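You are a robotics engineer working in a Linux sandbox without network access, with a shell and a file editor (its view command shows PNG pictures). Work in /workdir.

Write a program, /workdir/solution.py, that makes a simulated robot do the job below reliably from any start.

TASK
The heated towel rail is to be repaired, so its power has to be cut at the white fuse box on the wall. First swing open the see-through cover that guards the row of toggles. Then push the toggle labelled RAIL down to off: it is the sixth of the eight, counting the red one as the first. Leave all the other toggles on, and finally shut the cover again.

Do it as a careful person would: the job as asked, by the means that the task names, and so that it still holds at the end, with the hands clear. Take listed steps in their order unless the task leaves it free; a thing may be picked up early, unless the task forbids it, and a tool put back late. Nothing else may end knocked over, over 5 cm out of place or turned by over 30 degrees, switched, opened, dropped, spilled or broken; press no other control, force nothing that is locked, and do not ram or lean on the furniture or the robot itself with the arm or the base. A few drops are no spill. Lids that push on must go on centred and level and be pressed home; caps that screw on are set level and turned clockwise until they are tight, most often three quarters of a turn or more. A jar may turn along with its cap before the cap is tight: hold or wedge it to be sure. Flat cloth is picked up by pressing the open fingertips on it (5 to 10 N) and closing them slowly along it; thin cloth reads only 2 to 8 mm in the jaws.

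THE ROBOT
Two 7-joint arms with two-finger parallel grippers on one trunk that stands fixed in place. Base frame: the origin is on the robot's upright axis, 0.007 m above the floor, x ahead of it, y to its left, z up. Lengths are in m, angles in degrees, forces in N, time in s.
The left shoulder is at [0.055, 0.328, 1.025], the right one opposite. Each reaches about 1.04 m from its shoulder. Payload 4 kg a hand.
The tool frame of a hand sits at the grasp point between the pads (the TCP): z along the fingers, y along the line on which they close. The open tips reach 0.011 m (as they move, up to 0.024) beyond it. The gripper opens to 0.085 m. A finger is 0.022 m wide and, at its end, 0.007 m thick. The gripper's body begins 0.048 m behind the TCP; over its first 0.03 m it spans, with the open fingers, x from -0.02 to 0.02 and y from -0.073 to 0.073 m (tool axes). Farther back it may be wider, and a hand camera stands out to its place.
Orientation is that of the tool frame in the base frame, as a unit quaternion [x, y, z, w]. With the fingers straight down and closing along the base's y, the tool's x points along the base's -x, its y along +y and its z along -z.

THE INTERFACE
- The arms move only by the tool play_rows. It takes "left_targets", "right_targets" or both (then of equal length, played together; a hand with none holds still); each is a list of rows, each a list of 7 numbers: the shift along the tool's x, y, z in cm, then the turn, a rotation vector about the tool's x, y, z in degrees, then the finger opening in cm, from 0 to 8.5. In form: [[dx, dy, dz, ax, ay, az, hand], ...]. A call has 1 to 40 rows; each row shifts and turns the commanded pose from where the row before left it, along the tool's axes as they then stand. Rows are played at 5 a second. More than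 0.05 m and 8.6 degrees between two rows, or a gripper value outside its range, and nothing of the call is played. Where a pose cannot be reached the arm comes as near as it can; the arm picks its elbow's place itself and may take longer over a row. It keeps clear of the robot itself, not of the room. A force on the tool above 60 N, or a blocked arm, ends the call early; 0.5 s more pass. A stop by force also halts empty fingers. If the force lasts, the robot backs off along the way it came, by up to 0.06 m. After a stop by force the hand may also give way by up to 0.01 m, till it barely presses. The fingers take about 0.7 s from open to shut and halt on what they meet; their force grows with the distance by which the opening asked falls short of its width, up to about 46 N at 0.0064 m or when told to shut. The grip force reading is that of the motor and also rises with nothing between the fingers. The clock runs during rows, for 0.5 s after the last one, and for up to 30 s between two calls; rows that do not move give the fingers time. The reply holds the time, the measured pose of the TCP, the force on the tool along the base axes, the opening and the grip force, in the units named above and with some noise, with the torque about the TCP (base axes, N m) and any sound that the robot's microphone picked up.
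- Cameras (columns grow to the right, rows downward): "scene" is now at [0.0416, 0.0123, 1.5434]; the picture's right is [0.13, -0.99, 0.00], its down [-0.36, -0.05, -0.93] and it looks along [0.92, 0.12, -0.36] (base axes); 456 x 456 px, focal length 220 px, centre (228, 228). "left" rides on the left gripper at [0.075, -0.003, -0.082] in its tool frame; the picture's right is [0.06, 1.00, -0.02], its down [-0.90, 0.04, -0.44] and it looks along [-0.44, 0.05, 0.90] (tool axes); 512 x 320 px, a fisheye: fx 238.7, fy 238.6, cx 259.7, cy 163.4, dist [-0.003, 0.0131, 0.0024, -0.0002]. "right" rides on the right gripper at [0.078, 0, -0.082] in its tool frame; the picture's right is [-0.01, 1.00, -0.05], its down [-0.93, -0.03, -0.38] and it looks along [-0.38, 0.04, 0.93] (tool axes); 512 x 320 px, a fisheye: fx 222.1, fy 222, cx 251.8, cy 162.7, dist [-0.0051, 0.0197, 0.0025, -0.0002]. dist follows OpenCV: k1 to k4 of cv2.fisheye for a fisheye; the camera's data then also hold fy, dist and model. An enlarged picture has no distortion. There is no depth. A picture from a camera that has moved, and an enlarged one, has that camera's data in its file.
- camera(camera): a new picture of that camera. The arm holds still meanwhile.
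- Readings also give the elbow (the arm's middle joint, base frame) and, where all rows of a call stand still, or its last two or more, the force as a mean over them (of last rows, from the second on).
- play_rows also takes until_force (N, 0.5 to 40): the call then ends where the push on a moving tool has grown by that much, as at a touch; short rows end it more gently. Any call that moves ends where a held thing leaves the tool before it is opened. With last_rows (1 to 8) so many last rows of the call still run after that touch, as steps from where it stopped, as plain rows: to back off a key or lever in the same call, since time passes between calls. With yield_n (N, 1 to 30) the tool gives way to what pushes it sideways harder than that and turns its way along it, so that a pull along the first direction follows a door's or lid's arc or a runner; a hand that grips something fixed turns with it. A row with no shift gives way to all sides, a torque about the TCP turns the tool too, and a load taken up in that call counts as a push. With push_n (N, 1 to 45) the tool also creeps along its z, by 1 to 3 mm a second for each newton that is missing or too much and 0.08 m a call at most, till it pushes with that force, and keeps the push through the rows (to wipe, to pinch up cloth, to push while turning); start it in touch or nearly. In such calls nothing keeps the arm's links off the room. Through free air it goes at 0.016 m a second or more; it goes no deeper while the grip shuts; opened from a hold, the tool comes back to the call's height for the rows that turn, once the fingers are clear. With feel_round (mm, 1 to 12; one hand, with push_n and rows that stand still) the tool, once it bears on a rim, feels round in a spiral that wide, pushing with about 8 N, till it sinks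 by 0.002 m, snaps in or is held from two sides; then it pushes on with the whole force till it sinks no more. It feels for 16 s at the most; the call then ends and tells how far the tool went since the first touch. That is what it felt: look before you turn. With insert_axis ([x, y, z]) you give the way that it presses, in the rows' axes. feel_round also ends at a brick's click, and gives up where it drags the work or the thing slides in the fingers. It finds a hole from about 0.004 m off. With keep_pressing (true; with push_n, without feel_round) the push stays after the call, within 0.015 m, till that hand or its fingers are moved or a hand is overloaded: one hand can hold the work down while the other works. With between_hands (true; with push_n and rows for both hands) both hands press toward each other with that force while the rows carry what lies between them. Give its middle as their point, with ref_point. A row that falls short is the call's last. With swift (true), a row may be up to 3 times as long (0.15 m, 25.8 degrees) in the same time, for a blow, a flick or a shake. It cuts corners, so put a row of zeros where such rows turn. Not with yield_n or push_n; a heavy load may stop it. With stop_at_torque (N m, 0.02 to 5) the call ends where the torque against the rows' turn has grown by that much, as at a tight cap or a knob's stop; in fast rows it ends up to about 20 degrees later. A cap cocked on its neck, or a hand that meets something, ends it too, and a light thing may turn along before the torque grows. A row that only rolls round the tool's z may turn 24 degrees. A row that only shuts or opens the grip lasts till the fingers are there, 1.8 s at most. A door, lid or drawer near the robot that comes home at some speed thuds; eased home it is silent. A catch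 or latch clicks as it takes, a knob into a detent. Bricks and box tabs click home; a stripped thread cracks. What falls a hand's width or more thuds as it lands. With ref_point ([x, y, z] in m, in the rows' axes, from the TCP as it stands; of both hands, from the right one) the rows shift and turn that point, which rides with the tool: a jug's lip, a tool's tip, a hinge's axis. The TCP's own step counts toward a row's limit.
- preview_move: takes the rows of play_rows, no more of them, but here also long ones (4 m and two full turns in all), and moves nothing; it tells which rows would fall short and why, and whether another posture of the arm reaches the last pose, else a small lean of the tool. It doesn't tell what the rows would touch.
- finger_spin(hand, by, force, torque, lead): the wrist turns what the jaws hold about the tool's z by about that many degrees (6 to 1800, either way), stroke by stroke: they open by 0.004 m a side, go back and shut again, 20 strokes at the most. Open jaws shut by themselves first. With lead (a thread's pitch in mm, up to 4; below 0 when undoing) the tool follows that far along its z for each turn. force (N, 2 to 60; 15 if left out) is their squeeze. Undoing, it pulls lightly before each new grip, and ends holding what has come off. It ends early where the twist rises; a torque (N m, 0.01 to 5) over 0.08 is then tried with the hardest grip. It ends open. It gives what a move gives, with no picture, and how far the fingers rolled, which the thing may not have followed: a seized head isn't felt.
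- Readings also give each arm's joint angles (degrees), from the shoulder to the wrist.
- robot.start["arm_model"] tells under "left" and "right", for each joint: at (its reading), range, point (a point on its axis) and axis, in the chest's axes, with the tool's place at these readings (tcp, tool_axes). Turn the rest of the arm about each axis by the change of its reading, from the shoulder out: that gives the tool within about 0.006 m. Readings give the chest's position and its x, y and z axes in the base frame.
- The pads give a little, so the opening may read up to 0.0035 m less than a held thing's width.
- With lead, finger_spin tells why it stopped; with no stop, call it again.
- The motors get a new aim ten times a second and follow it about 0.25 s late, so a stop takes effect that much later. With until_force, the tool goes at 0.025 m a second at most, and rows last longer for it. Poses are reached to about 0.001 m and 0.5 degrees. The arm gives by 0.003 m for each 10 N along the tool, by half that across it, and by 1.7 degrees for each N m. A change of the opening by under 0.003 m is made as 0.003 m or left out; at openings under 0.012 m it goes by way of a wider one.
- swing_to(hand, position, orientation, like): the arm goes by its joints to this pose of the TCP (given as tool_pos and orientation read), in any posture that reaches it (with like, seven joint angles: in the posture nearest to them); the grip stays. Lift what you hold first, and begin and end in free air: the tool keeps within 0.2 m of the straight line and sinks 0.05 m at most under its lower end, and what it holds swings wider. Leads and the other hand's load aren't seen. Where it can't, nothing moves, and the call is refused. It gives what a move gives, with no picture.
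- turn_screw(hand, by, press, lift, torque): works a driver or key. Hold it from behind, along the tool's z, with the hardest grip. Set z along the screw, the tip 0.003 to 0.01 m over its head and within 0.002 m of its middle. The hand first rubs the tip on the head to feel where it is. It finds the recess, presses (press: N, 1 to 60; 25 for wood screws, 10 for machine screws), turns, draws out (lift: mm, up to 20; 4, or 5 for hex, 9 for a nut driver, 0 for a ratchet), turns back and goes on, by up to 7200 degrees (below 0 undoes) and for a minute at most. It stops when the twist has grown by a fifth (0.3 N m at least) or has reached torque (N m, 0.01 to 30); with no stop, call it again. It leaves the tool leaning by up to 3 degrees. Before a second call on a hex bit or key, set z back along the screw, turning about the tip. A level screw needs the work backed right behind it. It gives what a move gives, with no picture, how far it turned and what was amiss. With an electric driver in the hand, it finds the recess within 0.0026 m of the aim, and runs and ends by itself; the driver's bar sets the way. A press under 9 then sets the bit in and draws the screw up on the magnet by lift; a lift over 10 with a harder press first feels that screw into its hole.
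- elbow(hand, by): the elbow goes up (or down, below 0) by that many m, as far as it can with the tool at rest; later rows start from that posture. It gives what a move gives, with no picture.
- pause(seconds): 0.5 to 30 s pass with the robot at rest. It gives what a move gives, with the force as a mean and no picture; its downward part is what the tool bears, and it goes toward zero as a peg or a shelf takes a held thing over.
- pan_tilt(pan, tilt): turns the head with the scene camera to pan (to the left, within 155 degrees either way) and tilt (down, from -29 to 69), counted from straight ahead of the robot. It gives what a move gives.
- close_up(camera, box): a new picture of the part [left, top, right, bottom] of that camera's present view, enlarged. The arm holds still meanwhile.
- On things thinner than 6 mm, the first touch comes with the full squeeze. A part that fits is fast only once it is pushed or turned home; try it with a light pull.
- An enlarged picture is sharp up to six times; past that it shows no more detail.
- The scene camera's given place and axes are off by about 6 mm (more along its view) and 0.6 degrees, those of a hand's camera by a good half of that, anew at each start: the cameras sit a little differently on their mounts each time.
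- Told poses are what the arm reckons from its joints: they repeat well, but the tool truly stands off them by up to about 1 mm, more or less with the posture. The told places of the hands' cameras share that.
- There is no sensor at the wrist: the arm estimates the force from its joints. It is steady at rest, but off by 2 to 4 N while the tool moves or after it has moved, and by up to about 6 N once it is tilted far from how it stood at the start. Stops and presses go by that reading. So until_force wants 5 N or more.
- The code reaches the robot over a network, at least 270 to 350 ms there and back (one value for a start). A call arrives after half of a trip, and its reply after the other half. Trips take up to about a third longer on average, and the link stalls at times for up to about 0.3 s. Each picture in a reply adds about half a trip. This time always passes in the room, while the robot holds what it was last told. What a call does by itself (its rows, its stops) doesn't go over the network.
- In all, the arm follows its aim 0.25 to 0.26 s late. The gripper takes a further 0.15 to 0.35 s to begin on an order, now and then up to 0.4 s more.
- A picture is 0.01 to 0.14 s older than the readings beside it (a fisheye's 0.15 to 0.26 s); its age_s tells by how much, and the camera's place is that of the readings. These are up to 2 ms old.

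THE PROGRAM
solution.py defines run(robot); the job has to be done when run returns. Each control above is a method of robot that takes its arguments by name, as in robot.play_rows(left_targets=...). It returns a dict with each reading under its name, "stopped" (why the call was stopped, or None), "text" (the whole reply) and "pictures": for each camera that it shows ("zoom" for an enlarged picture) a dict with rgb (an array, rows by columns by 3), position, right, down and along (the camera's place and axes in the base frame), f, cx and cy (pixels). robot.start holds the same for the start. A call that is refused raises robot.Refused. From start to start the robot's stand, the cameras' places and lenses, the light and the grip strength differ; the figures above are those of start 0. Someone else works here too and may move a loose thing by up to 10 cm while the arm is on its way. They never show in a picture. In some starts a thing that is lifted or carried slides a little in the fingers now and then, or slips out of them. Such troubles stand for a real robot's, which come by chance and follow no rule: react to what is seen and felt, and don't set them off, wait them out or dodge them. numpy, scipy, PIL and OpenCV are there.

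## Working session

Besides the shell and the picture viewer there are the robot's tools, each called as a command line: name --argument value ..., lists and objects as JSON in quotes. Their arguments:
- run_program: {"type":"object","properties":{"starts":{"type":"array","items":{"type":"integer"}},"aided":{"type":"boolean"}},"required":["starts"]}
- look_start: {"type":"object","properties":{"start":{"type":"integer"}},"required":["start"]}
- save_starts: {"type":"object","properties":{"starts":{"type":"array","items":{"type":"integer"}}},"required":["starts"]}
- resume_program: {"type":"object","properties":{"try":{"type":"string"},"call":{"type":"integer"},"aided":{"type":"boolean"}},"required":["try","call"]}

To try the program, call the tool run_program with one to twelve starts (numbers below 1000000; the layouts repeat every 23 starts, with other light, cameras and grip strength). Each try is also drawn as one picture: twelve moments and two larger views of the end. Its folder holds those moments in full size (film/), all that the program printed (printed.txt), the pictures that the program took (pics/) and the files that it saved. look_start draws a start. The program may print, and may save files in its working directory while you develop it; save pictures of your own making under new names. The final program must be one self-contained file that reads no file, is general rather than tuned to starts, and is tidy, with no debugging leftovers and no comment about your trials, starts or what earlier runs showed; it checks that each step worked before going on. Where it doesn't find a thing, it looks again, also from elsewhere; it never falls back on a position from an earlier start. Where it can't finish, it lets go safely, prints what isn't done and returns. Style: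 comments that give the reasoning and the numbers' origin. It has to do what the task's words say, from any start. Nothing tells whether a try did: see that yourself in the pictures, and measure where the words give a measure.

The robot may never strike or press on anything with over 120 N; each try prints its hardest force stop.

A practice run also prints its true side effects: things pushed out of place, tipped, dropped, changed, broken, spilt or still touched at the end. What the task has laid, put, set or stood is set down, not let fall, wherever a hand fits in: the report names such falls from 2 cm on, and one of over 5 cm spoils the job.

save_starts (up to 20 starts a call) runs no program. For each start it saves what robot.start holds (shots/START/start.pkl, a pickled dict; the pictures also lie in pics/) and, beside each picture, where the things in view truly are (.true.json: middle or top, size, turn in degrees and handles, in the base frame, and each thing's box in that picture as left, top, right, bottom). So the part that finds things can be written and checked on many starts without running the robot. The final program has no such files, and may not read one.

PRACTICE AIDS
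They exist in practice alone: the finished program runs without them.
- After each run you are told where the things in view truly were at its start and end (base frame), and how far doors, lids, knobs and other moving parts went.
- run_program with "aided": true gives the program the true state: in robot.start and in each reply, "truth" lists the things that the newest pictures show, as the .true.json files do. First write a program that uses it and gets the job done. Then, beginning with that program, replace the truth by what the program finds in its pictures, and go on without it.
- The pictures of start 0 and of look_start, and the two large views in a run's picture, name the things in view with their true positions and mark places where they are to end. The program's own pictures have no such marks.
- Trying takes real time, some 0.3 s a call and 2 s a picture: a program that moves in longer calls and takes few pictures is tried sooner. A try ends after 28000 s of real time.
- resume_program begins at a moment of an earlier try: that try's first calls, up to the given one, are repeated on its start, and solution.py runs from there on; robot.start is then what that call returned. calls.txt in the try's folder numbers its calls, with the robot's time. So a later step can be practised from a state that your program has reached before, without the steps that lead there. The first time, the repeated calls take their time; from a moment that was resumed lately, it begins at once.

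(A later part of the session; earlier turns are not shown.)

```bash
cd /workdir && cat main_v5.py
```

```text
"""Cut the towel rail's power: open the fuse box's cover, push toggle six down, shut the cover.

The box is found by its row of eight dark slots, the first with a red toggle and the second with
a blue one. Only its proportions are taken as known. Its place, heading and size, and the way the
cameras sit on their mounts, are fitted to the slots' edges in pictures from the head and hands.

The cover's handle is an upright fin. It is pinched by its top and bottom, so that it can pivot
between the pads: no arm here could turn with the cover all the way. The box hangs at the edge of
the arms' reach, so each stroke goes to the arm that reaches it, with a hand-over where needed.
"""
import contextlib
import copy

import cv2
import numpy as np
from scipy import ndimage
from scipy.optimize import least_squares
from scipy.spatial.transform import Rotation

# The box's proportions, triangulated from pictures, in mm at scale 1. Axes: u to the right along
# the wall, n out of it, z up; the origin lies on the hinge, level with the handle's middle.
SLOT_U = 43.3 + 48.0 * np.arange(8)
RAIL = 5                                    # the sixth toggle, the red one being the first
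FACE_N = -20.5                              # the breakers' faces, in which the slots lie
SLOT_HALF, SLOT_TOP, SLOT_BOTTOM = 11.0, -2.8, -32.8
TOGGLE_TIP_N, TOGGLE_HALF_WIDTH, TOGGLE_HALF_HEIGHT = -10.0, 9.0, 5.0
ON_Z, OFF_Z = -10.8, -24.8                  # a toggle's middle at the two ends of its slide
FIN = ((401, 2, -20), (411, 26, 20), 3.0)   # opposite corners and edge radius; turns with the cover
TRAY = ((2, -26, -82), (418, 2, 82), 3.0)   # the see-through cover itself
FIN_MIDDLE = np.mean(FIN[:2], axis=0)
FURNITURE_U, FURNITURE_N = 920.0, 230.0     # the boiler to the box's right: its near side and its front
SMALLEST_SCALE = 0.9                        # sizes vary by 8 percent; the smallest box is the nearest

# The task's figures for how far the told camera poses are off (mm along the picture's right, down
# and along, then degrees about them): by the mount, and anew in each posture of an arm.
MOUNT_SIGMA = {"scene": np.array([6, 6, 10, 0.6, 0.6, 0.6]),
               "left": np.array([3.5, 3.5, 5, 0.35, 0.35, 0.35]),
               "right": np.array([3.5, 3.5, 5, 0.35, 0.35, 0.35])}
POSTURE_SIGMA = np.array([0.4, 0.4, 0.4, 0.05, 0.05, 0.05])

# The hand, in m and tool axes. It works level, closing up and down, its camera to the left (+x).
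HANDS = ("left", "right")
# The pads press hardest at their tips, so that is where a pinched thing pivots: held deeper, the fin
# would roll out sideways. Off centre, the fingers' sides clear the cover's edge.
PINCH = np.array([-0.005, 0.0, 0.019])
# The spot of the fin (box axes) that is put there. As it pivots the fin creeps a few mm across the pads:
# in opening that brings the cover's edge up to the fingers, in shutting the fin out to their side.
OPENING_SPOT, SHUTTING_SPOT = (404.0, 17.0, 0.0), (406.0, 15.0, 0.0)
PAD_CORNER = np.array([-0.011, 0.0, 0.023])  # the corner of the nearly shut tips that is nearest the wall
FIN_JAWS, TOGGLE_JAWS, WIDE_JAWS = 0.068, 0.026, 0.085
LEAST_SLACK = 0.007                         # of the arm's full stretch: the elbow stays bent by 16 degrees
HAND_CLEARANCE = 0.12                       # in a swing: the open gripper's half width, and 45 mm to spare
ELBOW_CLEARANCE = 0.1                       # the arm's half thickness, and 45 mm to spare
NECK_CLEARANCE = 0.15                       # off the robot's upright axis
MAX_STRAIN = 20.0                           # a joint at its end costs 30: no mere look is worth that

# From the arm model: at zero an arm stands upright, its joints turning about z and y by turns.
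JOINT_SENSE = {"left": (-1, 1, 1, 1, 1, 1, 1), "right": (1, 1, -1, 1, -1, 1, -1)}
TOOL_AT_ZERO = Rotation.from_euler("z", 180, degrees=True)

# Angles in degrees. A heading is the fingers' direction, from square to the wall toward the hinge.
MAX_HEADING = 50.0      # beyond it the gripper's body nears whatever hangs beside the box
MAX_LEAN = 108.0        # heading + cover angle; at about 115 the fingers' sides meet the cover's edge
WIDE_OPEN = 95.0        # past a right angle, yet well short of the hinge's stop
OPEN_ENOUGH = 75.0      # from here on a hand and its camera pass the cover on their way to the toggle
NEARLY_SHUT = 2.5       # the last 18 mm, round the catch, go slowly
SHUT_WITHIN = 0.8       # 6 mm at the handle: more than the errors of sight and feel, less than the catch

# Of the cover's outline, clutter such as the breakers' rims accounts for up to a half.
FAIR_MATCH, SURE_MATCH = 0.5, 0.58

UP = np.array([0.0, 0.0, 1.0])


class Trouble(Exception):
    """A step could not be done."""


# ---------------------------------------------------------------------------------- geometry

def unit(v):
    return v / np.maximum(np.linalg.norm(v, axis=-1, keepdims=True), 1e-12)


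def level(yaw):
    """Level unit vector(s) at that bearing."""
    a = np.radians(yaw)
    return np.stack([np.cos(a), np.sin(a), np.zeros_like(a)], axis=-1)


def bearing(v):
    return float(np.degrees(np.arctan2(v[1], v[0])))


def wall_axes(yaw):
    """Rows u, n, z for a wall (or several) that is faced squarely at that bearing."""
    right = level(yaw - 90.0)
    return np.stack([right, -level(yaw), np.broadcast_to(UP, right.shape)], axis=-2)


def tool_orientation(yaw, pitch=0.0, roll=0.0):
    """Fingers at that bearing and elevation; unrolled, the camera is on their left."""
    z = level(yaw) * np.cos(np.radians(pitch)) + UP * np.sin(np.radians(pitch))
    x = level(yaw + 90.0)
    return (Rotation.from_matrix(np.column_stack([x, np.cross(z, x), z]))
            * Rotation.from_euler("z", roll, degrees=True))


class Box:
    """Where the fuse box hangs and how large it is."""

    def __init__(self, hinge, yaw, scale):
        self.hinge, self.yaw, self.scale = np.asarray(hinge, float), float(yaw), float(scale)
        self.out = -level(self.yaw)
        self.mm = self.scale / 1000.0

    def point(self, local, angle=0.0):
        """Base-frame place of model points; of the cover's, when it is open by that angle."""
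        return self.hinge + self.mm * np.asarray(local, float) @ wall_axes(self.yaw - angle)

    def local(self, point, angle=0.0):
        return (point - self.hinge) @ wall_axes(self.yaw - angle).T / self.mm


# ------------------------------------------------------------------------------------ seeing

class View:
    """A picture with its camera."""

    def __init__(self, camera, picture):
        self.camera = camera
        self.position = np.array(picture["position"], float)
        self.axes = np.column_stack([picture["right"], picture["down"], picture["along"]])
        self.f, self.dist = picture["f"], picture.get("dist")
        self.centre = np.array([picture["cx"], picture["cy"]]) - 0.5    # as an array index
        self.size = np.array(picture["rgb"].shape[1::-1])
        rgb = picture["rgb"].astype(np.float32)
        # In logarithms a contrast is the same in any light and under any colour cast.
        self.shade = cv2.GaussianBlur(np.log(rgb + 10), (0, 0), 0.8).mean(axis=2)
        # Colours are blurred first: the nearly black pixels of lettering have any hue at all.
        self.colour = np.log(cv2.GaussianBlur(rgb, (0, 0), 1.5) + 10)
        # Edges are placed in plain grey: the logarithm would draw them toward their dark side.
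        self.grey = cv2.GaussianBlur(rgb.mean(axis=2), (0, 0), 0.7)

    def moved(self, by):
        """The same picture, its camera shifted (mm) and turned (degrees) in its own axes."""
        view = copy.copy(self)
        view.position = self.position + self.axes @ by[:3] / 1000.0
        view.axes = self.axes @ cv2.Rodrigues(np.radians(by[3:]))[0]
        return view

    def project(self, points):
        p = (points - self.position) @ self.axes
        xy = p[..., :2] / np.maximum(p[..., 2:], 1e-3)
        if self.dist is not None:
            theta = np.arctan(np.linalg.norm(xy, axis=-1, keepdims=True))
            xy = unit(xy) * theta * np.polyval([*self.dist[::-1], 1.0], theta ** 2)
        return self.centre + self.f * xy

    def ray(self, pixel):
        return unit(self.axes @ np.append((pixel - self.centre) / self.f, 1.0))

    def shows(self, pixels):
        return ((pixels >= 3) & (pixels <= self.size - 4)).all(axis=-1)


def sample(image, pixels, order=1):
    return ndimage.map_coordinates(image, [pixels[..., 1], pixels[..., 0]], order=order, mode="nearest")


def row_score(view, hinges, yaws, scale):
    """For each guess at the box, 0 to 1: are the eight slots darker than the faces round them?"""
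    # Two spots in a slot (one alone may be a letter), then the face below, above and on both sides of it.
    spots = [(0, -12), (0, -24), (0, -41), (0, 5), (-16.5, -29), (16.5, -29)]
    probes = np.array([(u + du, FACE_N, z) for u in SLOT_U for du, z in spots]) * scale / 1000.0
    pixels = view.project(hinges[:, None] + probes @ wall_axes(yaws)).reshape(len(hinges), 8, -1, 2)
    shade = sample(view.shade, pixels)
    contrast = np.maximum(shade[..., 2:].min(axis=-1) - shade[..., :2].max(axis=-1), 0.0)
    # Behind the cover a slot is about half as bright as its face: a contrast of 0.7.
    return (np.tanh(contrast / 0.4) * view.shows(pixels).all(axis=-1)).mean(axis=1)


def red_spots(view):
    """The middles of the ten spots that are reddest against their surroundings."""
    red = view.colour[..., 0] - view.colour[..., 1]
    red -= cv2.blur(red, (61, 61))
    # 0.08 is half of what the red toggle shows through the cover at its most slanting.
    peaks = np.argwhere((red == ndimage.maximum_filter(red, 15)) & (red > 0.08))
    for peak in sorted(map(tuple, peaks), key=lambda p: -red[p])[:10]:
        labels = ndimage.label(red > red[peak] / 2)[0]
        yield np.array(ndimage.center_of_mass(red, labels, labels[peak]))[::-1]


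def find_row(view, scale):
    """Search a whole picture for the toggles: from each red spot, try all headings and distances."""
    # These steps move the row's far end by less than a quarter of a slot.
    slants, distances = (g.ravel() for g in np.meshgrid(np.arange(-74.0, 75.0, 2.0),
                                                        np.geomspace(0.2, 1.7, 180)))
    toggles = np.array([(u, (FACE_N + TOGGLE_TIP_N) / 2, ON_Z) for u in SLOT_U])
    found, best = None, 0.5
    for spot in red_spots(view):
        ray = view.ray(spot)
        yaws = bearing(ray) + slants
        hinges = view.position + distances[:, None] * ray - toggles[0] * scale / 1000.0 @ wall_axes(yaws)
        scores = row_score(view, hinges, yaws, scale)
        box = Box(hinges[scores.argmax()], yaws[scores.argmax()], scale)
        # Red then blue, by more than black toggles differ (0.1), rules out a count that is off by a slot.
        warmth = sample(view.colour[..., 0] - view.colour[..., 2], view.project(box.point(toggles)))
        if scores.max() > best and (warmth.argmax(), warmth.argmin()) == (0, 1) and np.ptp(warmth) > 0.18:
            found, best = box, scores.max()
    return found


def snap_to_row(view, box):
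    """Slide a nearly right box along the wall onto the slots, by less than half their pitch."""
    steps = np.arange(-20.0, 21.0, 2.0)
    hinges = box.point([(u, 0.0, z) for u in steps for z in steps])
    scores = row_score(view, hinges, np.full(len(hinges), box.yaw), box.scale)
    return Box(hinges[scores >= 0.9 * scores.max()].mean(axis=0), box.yaw, box.scale)


class SlotEdges:
    """Points on the slots' rims, each with the dark-to-light step that one picture shows near it."""

    def __init__(self, view, box, within):
        rim = [(du, SLOT_BOTTOM, 0, -1) for du in (-7, 0, 7)]
        rim += [(side * SLOT_HALF, z, side, 0) for side in (-1, 1) for z in (-30, -27, -24)]
        if box.local(view.position)[2] > ON_Z:      # from below, the toggles hide the top rims
            rim += [(du, SLOT_TOP, 0, 1) for du in (-7, 0, 7)]
        points = np.array([(u + du, FACE_N, z) for u in SLOT_U for du, z, _, _ in rim])
        outward = np.array([(du, 0, dz) for _, _, du, dz in rim] * len(SLOT_U))
        pixels = view.project(box.point(points))
        along = unit(view.project(box.point(points + outward[:, ::-1])) - pixels)
        across = view.project(box.point(points + outward)) - pixels
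        across -= along * (across * along).sum(axis=1, keepdims=True)
        normals = unit(across)
        reach = np.maximum(within * np.linalg.norm(across, axis=1), 1.5)
        line = pixels[:, None] + normals[:, None] * np.outer(reach, np.linspace(-1, 1, 61))[..., None]
        light, dark = (sum(sample(view.grey, line + (side * normals + k * along)[:, None], order=3)
                           for k in (-1, 0, 1)) / 3 for side in (0.7, -0.7))
        step = light - dark
        peak = step.argmax(axis=1)
        good = view.shows(pixels) & (step.max(axis=1) > 5.0) & (peak > 0) & (peak < 60)   # 5: over the grain
        self.tried = len(points)
        self.points, self.normals = points[good], normals[good]
        self.pixels = line[np.arange(len(peak)), peak][good]

    def misses(self, view, box):
        """How far the model's rims lie from the steps, in pixels."""
        return ((view.project(box.point(self.points)) - self.pixels) * self.normals).sum(axis=1)

    def residuals(self, view, box, sigma=0.5):
        """The misses under a Cauchy loss: glare, the fin and the fingers make false steps."""
        r = self.misses(view, box) / sigma
        return np.sign(r) * np.sqrt(np.log1p(r * r))


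def trace_slots(view, box):
    """The slots' edges in one picture, closing in from a rough box; None if they aren't there."""
    freedom = np.array([50.0, 50.0, 50.0, 3.0, 3.0, 3.0])      # as rough as find_row may be
    x = np.zeros(6)
    for within, sigma in ((8.0, 1.5), (4.0, 0.7), (2.5, 0.5)):
        edges = SlotEdges(view.moved(x * freedom), box, within)
        x = least_squares(lambda y: np.append(edges.residuals(view.moved(y * freedom), box, sigma), y),
                          x, max_nfev=40).x
    fits = np.abs(edges.misses(view.moved(x * freedom), box)) < 0.8
    edges.points, edges.normals, edges.pixels = edges.points[fits], edges.normals[fits], edges.pixels[fits]
    return edges if fits.sum() >= 0.45 * edges.tried else None


def adjust(box, traced):
    """Fit the box and the cameras' mounts to all (view, edges). Also gives the worst view's miss."""
    cameras = list(MOUNT_SIGMA)
    # The box is left nearly free. One picture can't tell its size, so it keeps the one given.
    sigma = np.concatenate([[0.5, 0.5, 0.5, 30.0, 0.3 if len(traced) > 1 else 1e-6],
                            *MOUNT_SIGMA.values(), np.tile(POSTURE_SIGMA, len(traced))])

    def unpack(x):
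        y = x * sigma
        offsets = y[5:].reshape(-1, 6)
        fitted = Box(box.hinge + y[:3], box.yaw + y[3], box.scale + y[4])
        mounts = dict(zip(cameras, offsets))
        misses = [edges.misses(view.moved(mounts[view.camera] + posture), fitted)
< truncated lines 284-780 >
...earing(point - arm.links.shoulder) - self.box.yaw - 22.0, 20.0)

    # Finding the box

    def locate(self):
        if not self.sight.search([0]):
            # A forearm may hide the row: going down by its thickness takes it out of the line of sight.
            for arm in self.arms:
                position, orientation = arm.pose
                arm.creep([(position - 0.12 * UP, orientation)])
            if not self.sight.search([0, 25, -25, 70, -70]):
                raise Trouble("the fuse box was not found")
        self.angle = self.see_cover(-1.0, 25.0)     # most likely shut or ajar
        self.survey(self.scout())
        for arm in self.arms:
            reached = [a for a in np.arange(0.0, WIDE_OPEN + 0.5) if self.reaches_fin(arm, a)]
            if reached:
                self.spans[arm] = min(reached), max(reached)
        if not any(low == 0.0 for low, _ in self.spans.values()):
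            raise Trouble("the cover's handle is out of reach")
        # Each hand that will be needed looks now, while the cover leaves it room.
        self.survey(min(self.spans, key=lambda arm: (self.short_of(arm, 0.0), arm.rest is None)))
        self.survey(self.toggle_arm())

    def scout(self):
        """The arm on the hinge's side, which will be needed in any case."""
        open_fin = self.box.point(FIN_MIDDLE, WIDE_OPEN)
        return min(self.arms, key=lambda arm: np.linalg.norm(open_fin - arm.links.shoulder))

    def see_cover(self, low, high):
        """The cover's angle as the head sees it; failing that, as a hand does from beyond its sweep."""
        angle = self.sight.find_cover("scene", low, high)
        if angle is None:
            arm = self.scout()
            arm.make_ready(self.resting_place(arm))
            for swing in (0, -10):
                if angle is None and arm.travel(self.viewpoint(arm, swing, 0, TRAY[1][0]), most=MAX_STRAIN):
                    self.sight.measure(arm.hand)
                    angle = self.sight.find_cover(arm.hand, low, high)
            arm.withdraw()
        if angle is None:
            raise Trouble("the cover's handle was not seen")
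        return angle

    def viewpoint(self, arm, swing, roll, jut):
        """A pose from which the hand's camera looks at the row, clear of a cover that juts out so far."""
        middle = self.box.point((SLOT_U.mean(), FACE_N, ON_Z))
        heading = np.clip(bearing(middle - arm.links.shoulder) - self.box.yaw - 10.0, 5.0, 46.0) + swing
        # 0.14 m before the cover's edge leaves room for the fin and the open fingers.
        clearance = max(0.2, jut * self.box.mm + 0.14)
        options = []
        for pitch in range(-20, 26, 5):
            facing = tool_orientation(self.box.yaw + heading, pitch, roll)
            position, gaze = middle - facing.apply(arm.eye), facing.apply(arm.gaze)
            nearest = (clearance - self.off_wall(position)) / -(gaze @ self.box.out)
            # Looking up gains reach, but bends the wrist backward; from farther off there is less to see.
            options += [((position - (nearest + back) * gaze, facing), ((pitch + 8) / 15) ** 2 + (back / 0.06) ** 2)
                        for back in np.arange(0.0, 0.25, 0.02)]
        return arm.links.easiest(options, 0.04)[0]

    def survey(self, arm):
        """Look at the row with a hand turned three ways: that tells its camera's mount from the box's place."""
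        if self.sight.count(arm.hand) >= 3:
            return
        arm.make_ready(self.resting_place(arm))
        jut = TRAY[1][0] * np.sin(np.radians(self.angle)) if self.angle < OPEN_ENOUGH else 0.0
        for swing, roll in ((0, 0), (-12, 35), (3, -35), (20, 40), (20, 0), (0, 55), (-12, -25), (10, 20)):
            if arm.travel(self.viewpoint(arm, swing, roll, jut), most=MAX_STRAIN):
                self.sight.measure(arm.hand)
            if self.sight.count(arm.hand) >= 4:
                break
        arm.withdraw()
        if self.sight.count(arm.hand) < 3:
            raise Trouble(f"the {arm.hand} hand's camera did not make out the toggles")

    # The cover

    def fin_pose(self, arm, angle, offset=0.0):
        """The pose that pinches the fin at that angle of the cover, or stands off it."""
        point = self.box.point(self.spot, angle) + offset
        options = []
        handy = self.handy_heading(arm, point)
        # Toward the hinge it may lean by 5 degrees only, or the fingertips' corner would meet the cover.
        steepest = MAX_HEADING if np.linalg.norm(offset) > 0.02 else min(MAX_HEADING, MAX_LEAN - angle)
        for heading in np.arange(steepest, max(-5.5 - angle, -25.0), -1.0):
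            facing = tool_orientation(self.box.yaw + heading)
            # Leaning more than 80 degrees brings the fingers near the cover's edge: only reach is worth that.
            options.append(((point - facing.apply(PINCH), facing),
                            ((heading - handy) / 25.0) ** 2 + shortfall(80.0, heading + angle, 40.0)))
        return arm.links.easiest(options, fin_slack(angle))[0]

    def reaches_fin(self, arm, angle):
        return arm.links.slack(self.fin_pose(arm, angle)) >= fin_slack(angle)

    def way_to_fin(self, arm, angle):
        """Poses from 0.15 m off to the fin: along the fingers, but never from behind the cover's plane."""
        _, facing = self.fin_pose(arm, angle)
        yaw = min(bearing(facing.apply(UP)), self.box.yaw - angle + 80.0)
        return [self.fin_pose(arm, angle, -gap * level(yaw)) for gap in (0.15, 0.06, 0.03, 0.0)]

    def holds_fin(self, arm):
        # The pads give by up to 3.5 mm.
        return abs(arm.width - (FIN[1][2] - FIN[0][2]) * self.box.mm) < 0.005

    def felt_angle(self, arm):
        return bearing(self.box.local(arm.place_of(PINCH))) - bearing(self.spot)

    def take_fin(self, arm, end):
        """Go up to the fin, check its place from there and pinch it; True if it is held."""
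        way = self.way_to_fin(arm, self.angle)
        arc = [self.fin_pose(arm, a) for a in np.linspace(self.angle, end, int(abs(end - self.angle) / 8.0) + 2)]
        if not arm.travel(way[0], way[1:2] + arc + self.way_to_fin(arm, end)[1::-1]):
            return False
        arm.jaws, arm.way_back = FIN_JAWS, way[:1]
        arm.follow(way[1:2])
        # The hand's camera tells the angle only where the fin's path runs across its view.
        if bearing(way[1][1].apply(UP)) - self.box.yaw + self.angle > 55.0:
            score, angle = self.sight.match_cover(arm.hand, self.angle - 4.0, self.angle + 4.0)
            if score > FAIR_MATCH:
                self.angle = angle
                way = self.way_to_fin(arm, self.angle)
        arm.way_back = way[2::-1]
        if not arm.creep(way[2:]):
            return False
        arm.set_jaws(0.0)
        return self.holds_fin(arm)

    def lead(self, arm, end):
        """Lead the held fin along its arc; True if it is still held."""
        angle, wider = self.angle, 0.0
        checks = [a for a in (NEARLY_SHUT, 28.0, 54.0, 80.0) if min(angle, end) < a < max(angle, end)]
        for stop in sorted(checks, reverse=bool(end < angle)) + [end]:
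            # Ease it out of the catch, and go slowly where the arm nears its full stretch.
            step = 0.003 if max(angle, stop) <= NEARLY_SHUT else 0.01 if max(angle, stop) > 80.0 else 0.025
            angles = np.linspace(angle, stop, int(abs(stop - angle) / 2.5) + 2)[1:]
            outward = level(self.box.yaw - angles - 90.0)
            poses = [self.fin_pose(arm, a, wider * r) for a, r in zip(angles, outward)]
            if arm.follow(poses, step, loaded=True):
                # The fin may creep between the pads; what the arm gives way tells the arc's true radius.
                wider = np.clip(wider + (arm.pose[0] - poses[-1][0]) @ outward[-1], -0.015, 0.015)
            if not self.holds_fin(arm) or abs(self.felt_angle(arm) - stop) > 8.0:
                return False
            angle = stop
        return True

    def swing(self, arm, end):
        """Take the held cover to that angle, pressing it home if it is to be shut; True if still held."""
        held = self.lead(arm, max(end, NEARLY_SHUT))
        if held and end == 0.0:
            for force in (12, 25, 40):      # no harder than the catch needs; it may need 36 N
                arm.push(-self.box.out, force, 0.025, step=0.002)
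                if "click" in arm.reading["text"]:
                    break
        if arm.aim and np.linalg.norm(arm.aim[0] - arm.pose[0]) < 0.02:
            arm.follow([arm.pose], loaded=True)     # slacken, or the arm would flick the cover as it lets go
        self.angle = self.felt_angle(arm)
        arm.way_back = self.way_to_fin(arm, self.angle)[2::-1]
        return held

    def short_of(self, arm, angle):
        return abs(np.clip(angle, *self.spans[arm]) - angle)

    def next_stroke(self, goal):
        """The arm that takes the cover nearest the goal, and the angle at which it is to let go."""
        able = [arm for arm in self.spans if self.short_of(arm, max(self.angle, 0.0)) < 1.5]
        if not able:
            raise Trouble("the cover's handle is out of reach")
        arm = min(able, key=lambda a: (self.short_of(a, goal), a.rest is None))
        if self.short_of(arm, goal) == 0.0:
            return arm, goal
        # Hand over well within what both arms reach, but early: half open, the cover points at the head.
        lows, highs = zip(*self.spans.values())
        return arm, min((max(lows) + min(highs)) / 2, max(lows) + 18.0)

    def move_cover(self, goal, within):
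        for _ in range(6):      # two strokes at most, and some to spare for a miss or a slip
            if abs(self.angle - goal) < within:
                return
            arm, end = self.next_stroke(goal)
            self.survey(arm)
            led = self.take_fin(arm, end) and self.swing(arm, end)
            arm.set_jaws(FIN_JAWS)
            arm.withdraw()
            seen = self.see_cover(self.angle - 5.0, self.angle + 5.0)
            # A cover that stands out from the wall is felt better than it is seen, unless it has moved since.
            if not led or end == 0.0 or abs(seen - self.angle) > 4.5:
                self.angle = seen

    def open_cover(self):
        self.move_cover(max(high for _, high in self.spans.values()), 5.0)
        if self.angle < OPEN_ENOUGH:
            raise Trouble(f"the cover opened by only {self.angle:.0f} degrees")

    def shut_cover(self):
        self.spot = SHUTTING_SPOT
        self.move_cover(0.0, SHUT_WITHIN)
        if self.angle >= SHUT_WITHIN:
            raise Trouble(f"the cover stays open by {self.angle:.0f} degrees")

    # The toggle

    def toggle_pose(self, arm, gap=0.002):
        """The (pose, cost) with a finger above and one below the toggle, the tips that far off the face.

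        The upper finger's flat rubber pad does the pushing: a finger's sloping back would slide off.
        """
        options, handy = [], min(self.handy_heading(arm, self.box.point((SLOT_U[RAIL], 0.0, 0.0))), 12.0)
        for heading in np.arange(2.0, MAX_HEADING + 0.5):
            # Square to the wall the tip's middle belongs over the toggle; at 45 degrees, its corner.
            aside = TOGGLE_HALF_WIDTH * (1.0 - heading / 45.0)
            corner = self.box.point((SLOT_U[RAIL] + aside, FACE_N, ON_Z)) + gap * self.box.out
            # Pointing up gains reach, but each degree takes the upper tip 0.5 mm back off the toggle.
            for pitch in range(7):
                facing = tool_orientation(self.box.yaw + heading, pitch)
                options.append(((corner - facing.apply(PAD_CORNER), facing),
                                ((heading - handy) / 25.0) ** 2 + (pitch / 2.5) ** 2))
        return arm.links.easiest(options)

    def push_toggle(self, arm, gap):
        """One go at the toggle; True if it was felt to come to a stop at the slot's lower end."""
        position, facing = self.toggle_pose(arm, gap)[0]
        back = -facing.apply(UP)
        way = [(position + distance * back, facing) for distance in (0.16, 0.035, 0.0)]
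        if not arm.travel(way[0], way[1:]):
            return False
        arm.jaws, arm.way_back = TOGGLE_JAWS, way[1::-1]
        arm.follow(way[1:2])
        if not arm.creep(way[1:]):
            return False
        # The height midway between the tips when the upper pad lies on a toggle that is off.
        lowest = self.box.point((0.0, 0.0, OFF_Z + TOGGLE_HALF_HEIGHT))[2] - arm.width / 2
        for force in (18, 29, 40):      # no harder than it needs; a switch may need 36 N
            stopped = arm.push(-UP, force, arm.place_of(PAD_CORNER)[2] - lowest, step=0.003)
            left = arm.place_of(PAD_CORNER)[2] - lowest
            if left < 0.001 or not stopped:
                break
        # Draw out level with the toggle as it now stands, so that the lower finger can't lift it.
        drop = (arm.pose[0][2] + 0.004 - position[2]) * UP
        arm.way_back = [(place + drop, facing) for place, _ in way[::-1]]
        return stopped and abs(left) < 0.004

    def toggle_arm(self):
        """The arm that gets at the toggle best; an idle one only if it does so clearly better."""
        arm = min(self.arms, key=lambda a: self.toggle_pose(a)[1] + 0.8 * (a.rest is None))
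        if arm.links.slack(self.toggle_pose(arm)[0]) < LEAST_SLACK:
            raise Trouble("the toggle is out of reach")
        return arm

    def switch_off(self):
        arm = self.toggle_arm()
        self.survey(arm)
        for gap in (0.002, 0.0005, -0.001):     # after a miss, reach deeper
            felt_off = self.push_toggle(arm, gap)
            arm.withdraw()
            seen = self.sight.toggles()
            if seen[RAIL] < 0 or (felt_off and seen[RAIL] == 0):
                if (np.delete(seen, RAIL) < 0).any():
                    print("Another toggle looks to be off as well.")
                return
        raise Trouble("the RAIL toggle did not go down")

    def let_go(self):
        """Release the fin, if it is held, and take both hands clear."""
        for arm in self.arms:
            if arm.jaws == 0.0:
                arm.set_jaws(FIN_JAWS)
                self.angle = self.felt_angle(arm)
                arm.way_back = self.way_to_fin(arm, self.angle)[2::-1]
            arm.withdraw()


def run(robot):
    job = Job(robot)
    stages = [("find the fuse box", job.locate), ("open the cover", job.open_cover),
              ("switch RAIL off", job.switch_off), ("shut the cover", job.shut_cover)]
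    for k, (_, stage) in enumerate(stages):
        try:
            stage()
        except (Trouble, robot.Refused) as trouble:
            print(f"Stopped: {trouble}. Not done: {', '.join(name for name, _ in stages[k:])}.")
            with contextlib.suppress(Trouble, robot.Refused):
                job.let_go()
            return
    print("Done: RAIL is off and the cover is shut.")
```

```bash
cd /workdir && sed -n 284,560p main_v5.py
```

```text
                  for (view, edges), posture in zip(traced, offsets[len(cameras):])]
        return fitted, mounts, misses

    x = least_squares(lambda y: np.concatenate([*(m / 0.5 for m in unpack(y)[2]), y]),
                      np.zeros(len(sigma)), method="lm").x
    fitted, mounts, misses = unpack(x)
    return fitted, mounts, max(np.sqrt(np.mean(m ** 2)) for m in misses)


def outline(block, eye, spacing):
    """Points on a rounded block's outline as seen from the eye, with the outline's direction."""
    low, high, radius = np.array(block[0]) + block[2], np.array(block[1]) - block[2], block[2]
    points, directions = [], []
    for axis, a, b in ((0, 1, 2), (1, 0, 2), (2, 0, 1)):
        count = max(int((high[axis] - low[axis]) / spacing), 1)
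        for at_a, sees_a in ((low[a], eye[a] < low[a]), (high[a], eye[a] > high[a])):
            for at_b, sees_b in ((low[b], eye[b] < low[b]), (high[b], eye[b] > high[b])):
                if sees_a != sees_b:        # an edge between a seen and a hidden face
                    edge = np.empty((count, 3))
                    edge[:, axis] = np.linspace(low[axis], high[axis], 2 * count + 1)[1::2]
                    edge[:, a], edge[:, b] = at_a, at_b
                    bulge = unit(np.cross(np.eye(3)[axis], edge[0] - eye))
                    points.append(edge + radius * bulge * np.sign(bulge @ (edge[0] - (low + high) / 2)))
                    directions.append(np.tile(np.eye(3)[axis], (count, 1)))
    if not points:
        return np.empty((0, 3)), np.empty((0, 3))
    return np.concatenate(points), np.concatenate(directions)


def cover_scores(view, box, angles):
    """For each angle, 0 to 1: how much of the fin's and the tray's outline lies on like edges."""
    smooth = cv2.GaussianBlur(view.grey, (0, 0), 1.0)
    gx, gy = (cv2.Sobel(smooth, cv2.CV_32F, *d) / (8 * (cv2.blur(smooth, (15, 15)) + 10))
              for d in ((1, 0), (0, 1)))
    # White on off-white: an edge counts from a slope of one percent a pixel on.
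    edges = cv2.Canny((gx * 1e4).astype(np.int16), (gy * 1e4).astype(np.int16), 60, 120, L2gradient=True)
    distance, nearest = ndimage.distance_transform_edt(edges == 0, return_indices=True)
    normal = np.arctan2(gy, gx)[tuple(nearest)]
    # Away from the slots the fit is good to about 3 mm: so far the outline may slide, at a small cost.
    slides = np.array([(right, down) for right in range(-3, 4) for down in range(-3, 4)])
    discount = 1.0 - 0.012 * (slides ** 2).sum(axis=1)
    scores = []
    for angle in angles:
        eye = box.local(view.position, angle)
        pixels_per_mm = view.f / np.linalg.norm(eye - FIN_MIDDLE)
        score = 0.0
        for block, spacing, weight in ((FIN, 2.0, 0.6), (TRAY, 5.0, 0.4)):
            points, directions = outline(block, eye, spacing)
            pixels = view.project(box.point(points, angle))
            along = view.project(box.point(points + directions, angle)) - pixels
            seen = view.shows(pixels)
            pixels, along = pixels[seen] + pixels_per_mm * slides[:, None], along[seen]
            alike = np.sin(sample(normal, pixels, order=0) - np.arctan2(along[:, 1], along[:, 0])) ** 16
            near = np.exp(-0.5 * (sample(distance, pixels) / max(1.2, 0.8 * pixels_per_mm)) ** 2)
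            # A few points at the picture's rim mustn't pass for a whole outline.
            score = score + weight * (alike * near).sum(axis=1) / max(seen.sum(), 35)
        scores.append((score * discount).max())
    return np.array(scores)


def toggle_reading(view, box, index):
    """Above 0 if the toggle looks on, below 0 if off; near 0 if this view can't tell.

    Black on black shows only from aslant, where the toggle's tip juts out over the light face.
    """
    eye = box.local(view.position)
    side = np.sign(SLOT_U[index] - eye[0])
    shades = []
    for z in (ON_Z, OFF_Z):
        tip = np.array([SLOT_U[index] + side * TOGGLE_HALF_WIDTH, TOGGLE_TIP_N, z])
        behind = eye + (tip - eye) * (FACE_N - eye[1]) / (tip[1] - eye[1])
        behind[0] = (behind[0] + SLOT_U[index] + side * SLOT_HALF) / 2
        strip = behind + np.outer([-2, -1, 0, 1, 2], UP)
        shades.append(sample(view.shade, view.project(box.point(strip))).mean())
    return shades[1] - shades[0]


class Sight:
    """Takes the pictures and keeps what they tell of the box and of the cameras."""

    def __init__(self, robot):
        self.robot = robot
        self.box = None
        self.traced = []
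        self.mounts = {camera: np.zeros(6) for camera in MOUNT_SIGMA}

    def count(self, camera):
        return sum(view.camera == camera for view, _ in self.traced)

    def turn_head(self, pan, tilt):
        self.robot.pan_tilt(pan=float(np.clip(pan, -155, 155)), tilt=float(np.clip(tilt, -29, 69)))

    def whole(self, camera):
        return View(camera, self.robot.camera(camera=camera)["pictures"][camera])

    def enlarged(self, whole, middle, half):
        half = min(half, whole.size.min() / 2)
        middle = np.clip(middle, half, whole.size - half)
        frame = [int(v) for v in (*(middle - half), *(middle + half))]
        return View(whole.camera, self.robot.close_up(camera=whole.camera, box=frame)["pictures"]["zoom"])

    def look_at(self, camera, points, margin=1.1):
        """An enlarged picture of these points; the head turns to them if they aren't all in its view."""
        whole = self.whole(camera)
        if camera == "scene" and not whole.shows(whole.project(points)).all():
            way = unit(points.mean(axis=0) - whole.position)
            self.turn_head(bearing(way), -np.degrees(np.arcsin(way[2])))
            whole = self.whole(camera)
        pixels = whole.moved(self.mounts[camera]).project(points)
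        half = max(margin * np.ptp(pixels, axis=0).max() / 2, whole.size.max() / 12)    # sharp to six times
        return self.enlarged(whole, (pixels.min(axis=0) + pixels.max(axis=0)) / 2, half)

    def look_at_row(self, camera, margin=1.1):
        return self.look_at(camera, self.box.point([(u, FACE_N, z) for u in (0, 420) for z in (-60, 30)]),
                            margin)

    def search(self, turns):
        """Look for the box with the head turned these ways, in tiles from the middle out; True if found."""
        pan, tilt = self.robot.start["head pan, tilt"]
        for turn in turns:
            if turn:
                self.turn_head(pan + turn, tilt)
            whole = self.whole("scene")
            # Within the arms' reach the row spans under a fifth of the picture, the tiles' overlap.
            half = whole.size.min() / 5
            tiles = [(i, j) for i in (0, 0.75, -0.75, 1.5, -1.5) for j in (0, -1.2, 1.2)]
            for tile in sorted(tiles, key=np.linalg.norm):
                view = self.enlarged(whole, whole.size / 2 + half * np.array(tile), half)
                self.box = find_row(view, SMALLEST_SCALE)
                if self.box is not None and self.measure("scene"):
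                    return True
        return False

    def measure(self, camera):
        """Add a picture of the row to the fit; False if it doesn't show the row or doesn't agree."""
        sized = len(self.traced) > 1        # till then the box may hang a fifth farther off
        view = self.look_at_row(camera, 1.1 if sized or camera == "scene" else 1.6)
        rough = snap_to_row(view, self.box) if sized else find_row(view, self.box.scale)
        edges = None if rough is None else trace_slots(view, rough)
        if edges is None:
            return False
        box, mounts, miss = adjust(self.box, self.traced + [(view, edges)])
        if miss > 0.7 or any(np.abs(mounts[c] / MOUNT_SIGMA[c]).max() > 4.5 for c in mounts):
            return False
        self.box, self.mounts = box, mounts
        self.traced.append((view, edges))
        return True

    def match_cover(self, camera, low, high):
        """The (score, angle) at which the cover fits this camera's picture best, between two angles."""
        angles = np.arange(max(low, -1.0), high, 0.1)
        corners = [(u, n, z) for u in (370, 430) for n in (-30, 30) for z in (-45, 45)]
        view = self.look_at(camera, np.concatenate([self.box.point(corners, a) for a in angles[::10]]))
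        scores = cover_scores(view.moved(self.mounts[camera]), self.box, angles)
        return float(scores.max()), float(angles[scores.argmax()])

    def find_cover(self, camera, low, high):
        """The cover's angle: between these two if it fits there, else wherever it fits best; or None."""
        score, angle = self.match_cover(camera, low, high)
        if score > SURE_MATCH:
            return angle
        # Clutter may fit nearly as well as a cover seen from behind, so the expected place gets a lead.
        quarters = ((-1, 25), (22, 50), (47, 78), (75, 112))
        score, angle = max((score + 0.1, angle), *(self.match_cover(camera, *part) for part in quarters))
        return angle if score > FAIR_MATCH else None

    def toggles(self):
        """For each toggle, as the head sees it: 1 if plainly on, -1 if plainly off, else 0."""
        view = self.look_at_row("scene").moved(self.mounts["scene"])
        readings = np.array([toggle_reading(view, self.box, k) for k in range(len(SLOT_U))])
        return np.sign(readings) * (np.abs(readings) > 0.25)


# ------------------------------------------------------------------------------------ moving

def shortfall(value, wanted, scale):
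    """A cost that is 0 at the wanted value and above, and 1 at one scale below it."""
    return (np.maximum(wanted - value, 0.0) / scale) ** 2


def steps(start, poses, longest):
    """The straight way through the poses as (shift, turn) steps in base axes, each of a row's size."""
    for end in poses:
        shift, turn = end[0] - start[0], (end[1] * start[1].inv()).as_rotvec(degrees=True)
        count = int(max(np.linalg.norm(shift) / longest, np.linalg.norm(turn) / 7.0)) + 1
        yield from [(shift / count, turn / count)] * count
        start = end


def legs(start, end):
    """The straight way, cut into [from, to] pairs of poses 0.12 m and 35 degrees apart at most."""
    shift, turn = end[0] - start[0], (end[1] * start[1].inv()).as_rotvec(degrees=True)
    count = int(max(np.linalg.norm(shift) / 0.12, np.linalg.norm(turn) / 35.0)) + 1
    poses = [(start[0] + share * shift, Rotation.from_rotvec(share * turn, degrees=True) * start[1])
             for share in np.linspace(0.0, 1.0, count + 1)]
    return [poses[k:k + 2] for k in range(count)]


def swing_costs(postures, others):
    """A cost for going from each posture to each of the others: small changes are nearly free."""
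    # The joints that bend throw the tool farther off its spot than those that twist.
    size = (((postures[:, None] - others) / [150, 45, 150, 45, 100, 40, 100]) ** 2).sum(axis=2)
    return size + size ** 3


def ball_angles(rotation):
    """The z-y-z angles of a ball joint."""
    m = rotation.as_matrix()
    return np.degrees([np.arctan2(m[:, 1, 2], m[:, 0, 2]), np.arccos(np.clip(m[:, 2, 2], -1.0, 1.0)),
                       np.arctan2(m[:, 2, 1], -m[:, 2, 0])]).T


class Linkage:
    """An arm as two links between ball joints, good to a centimetre. A pose is (position, Rotation)."""

    def __init__(self, start, hand):
        model = start["arm_model"][hand]
        shoulder, elbow, wrist = (np.array(model["point"][k]) for k in (1, 3, 5))
        self.shoulder = start["chest position"] + shoulder @ np.array(start["chest axes"])
        self.upper, self.fore, self.hand = np.linalg.norm(np.diff([shoulder, elbow, wrist, model["tcp"]], axis=0),
                                                          axis=1)
        self.limits = np.array(model["range"])[:, 1]
        self.sense = np.array(JOINT_SENSE[hand])

    def wrist(self, pose):
        return pose[0] - pose[1].apply(self.hand * UP)

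    def slack(self, pose):
        """By how much the wrist could still go out from the shoulder at this pose."""
        return self.upper + self.fore - np.linalg.norm(self.wrist(pose) - self.shoulder)

    def easiest(self, options, least_slack=LEAST_SLACK):
        """Of (pose, awkwardness), the best (pose, cost) in reach, else the one nearest to it."""
        def cost(pose, awkwardness):
            slack = self.slack(pose)
            if slack < least_slack:
                return 1000.0 - slack
            return awkwardness + shortfall(slack, 0.07, 0.04)       # a bent elbow is worth some slant

        return min(((pose, cost(pose, awkwardness)) for pose, awkwardness in options), key=lambda o: o[1])

    def places(self, postures):
        """The elbows, wrists, TCPs and tool orientations for rows of joint angles."""
        q = np.radians(postures * self.sense)
        upper = Rotation.from_euler("ZYZ", q[:, :3])
        fore = upper * Rotation.from_euler("Y", q[:, 3:4])
        tools = fore * Rotation.from_euler("ZYZ", q[:, 4:]) * TOOL_AT_ZERO
        elbows = self.shoulder + upper.apply(self.upper * UP)
        wrists = elbows + fore.apply(self.fore * UP)
        return elbows, wrists, wrists + tools.apply(self.hand * UP), tools

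    def stepped(self, postures, shift, turn):
        """The postures after a row, which the arm makes by the least travel of its joints."""
        def change(q):
            nudged = q[:, None] + np.vstack([np.zeros(7), np.degrees(1e-4) * np.eye(7)])
            tips, tools = self.places(nudged.reshape(-1, 7))[2:]
            first = np.arange(len(tips)) // 8 * 8
            moves = np.hstack([tips - tips[first], (tools * tools[first].inv()).as_rotvec()]) / 1e-4
            moves = moves.reshape(-1, 8, 6)[:, 1:]
            damped = np.linalg.inv(moves.transpose(0, 2, 1) @ moves + 1e-5 * np.eye(6))
            return np.degrees(moves @ damped @ np.append(shift, np.radians(turn)))

        return postures + change(postures + change(postures) / 2)

    def postures(self, pose):
        """Rows of joint angles that give this pose: the elbow all round, each ball joint both ways."""
        reach = self.wrist(pose) - self.shoulder
        length, line = min(np.linalg.norm(reach), self.upper + self.fore - 0.001), unit(reach)
        along = (self.upper ** 2 - self.fore ** 2 + length ** 2) / (2 * length)
        side = unit(np.cross(line, UP))
        bulge = Rotation.from_rotvec(np.outer(np.arange(0, 360, 5), line), degrees=True).apply(side)
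        elbows = along * line + np.sqrt(self.upper ** 2 - along ** 2) * bulge
        pin = np.cross(bulge, line)
        upper, fore = (Rotation.from_matrix(np.stack([np.cross(pin, z), pin, z], axis=-1))
                       for z in (unit(elbows), unit(length * line - elbows)))
        q = np.column_stack([ball_angles(upper), np.degrees((upper.inv() * fore).magnitude()),
                             ball_angles(fore.inv() * pose[1] * TOOL_AT_ZERO.inv())])
```

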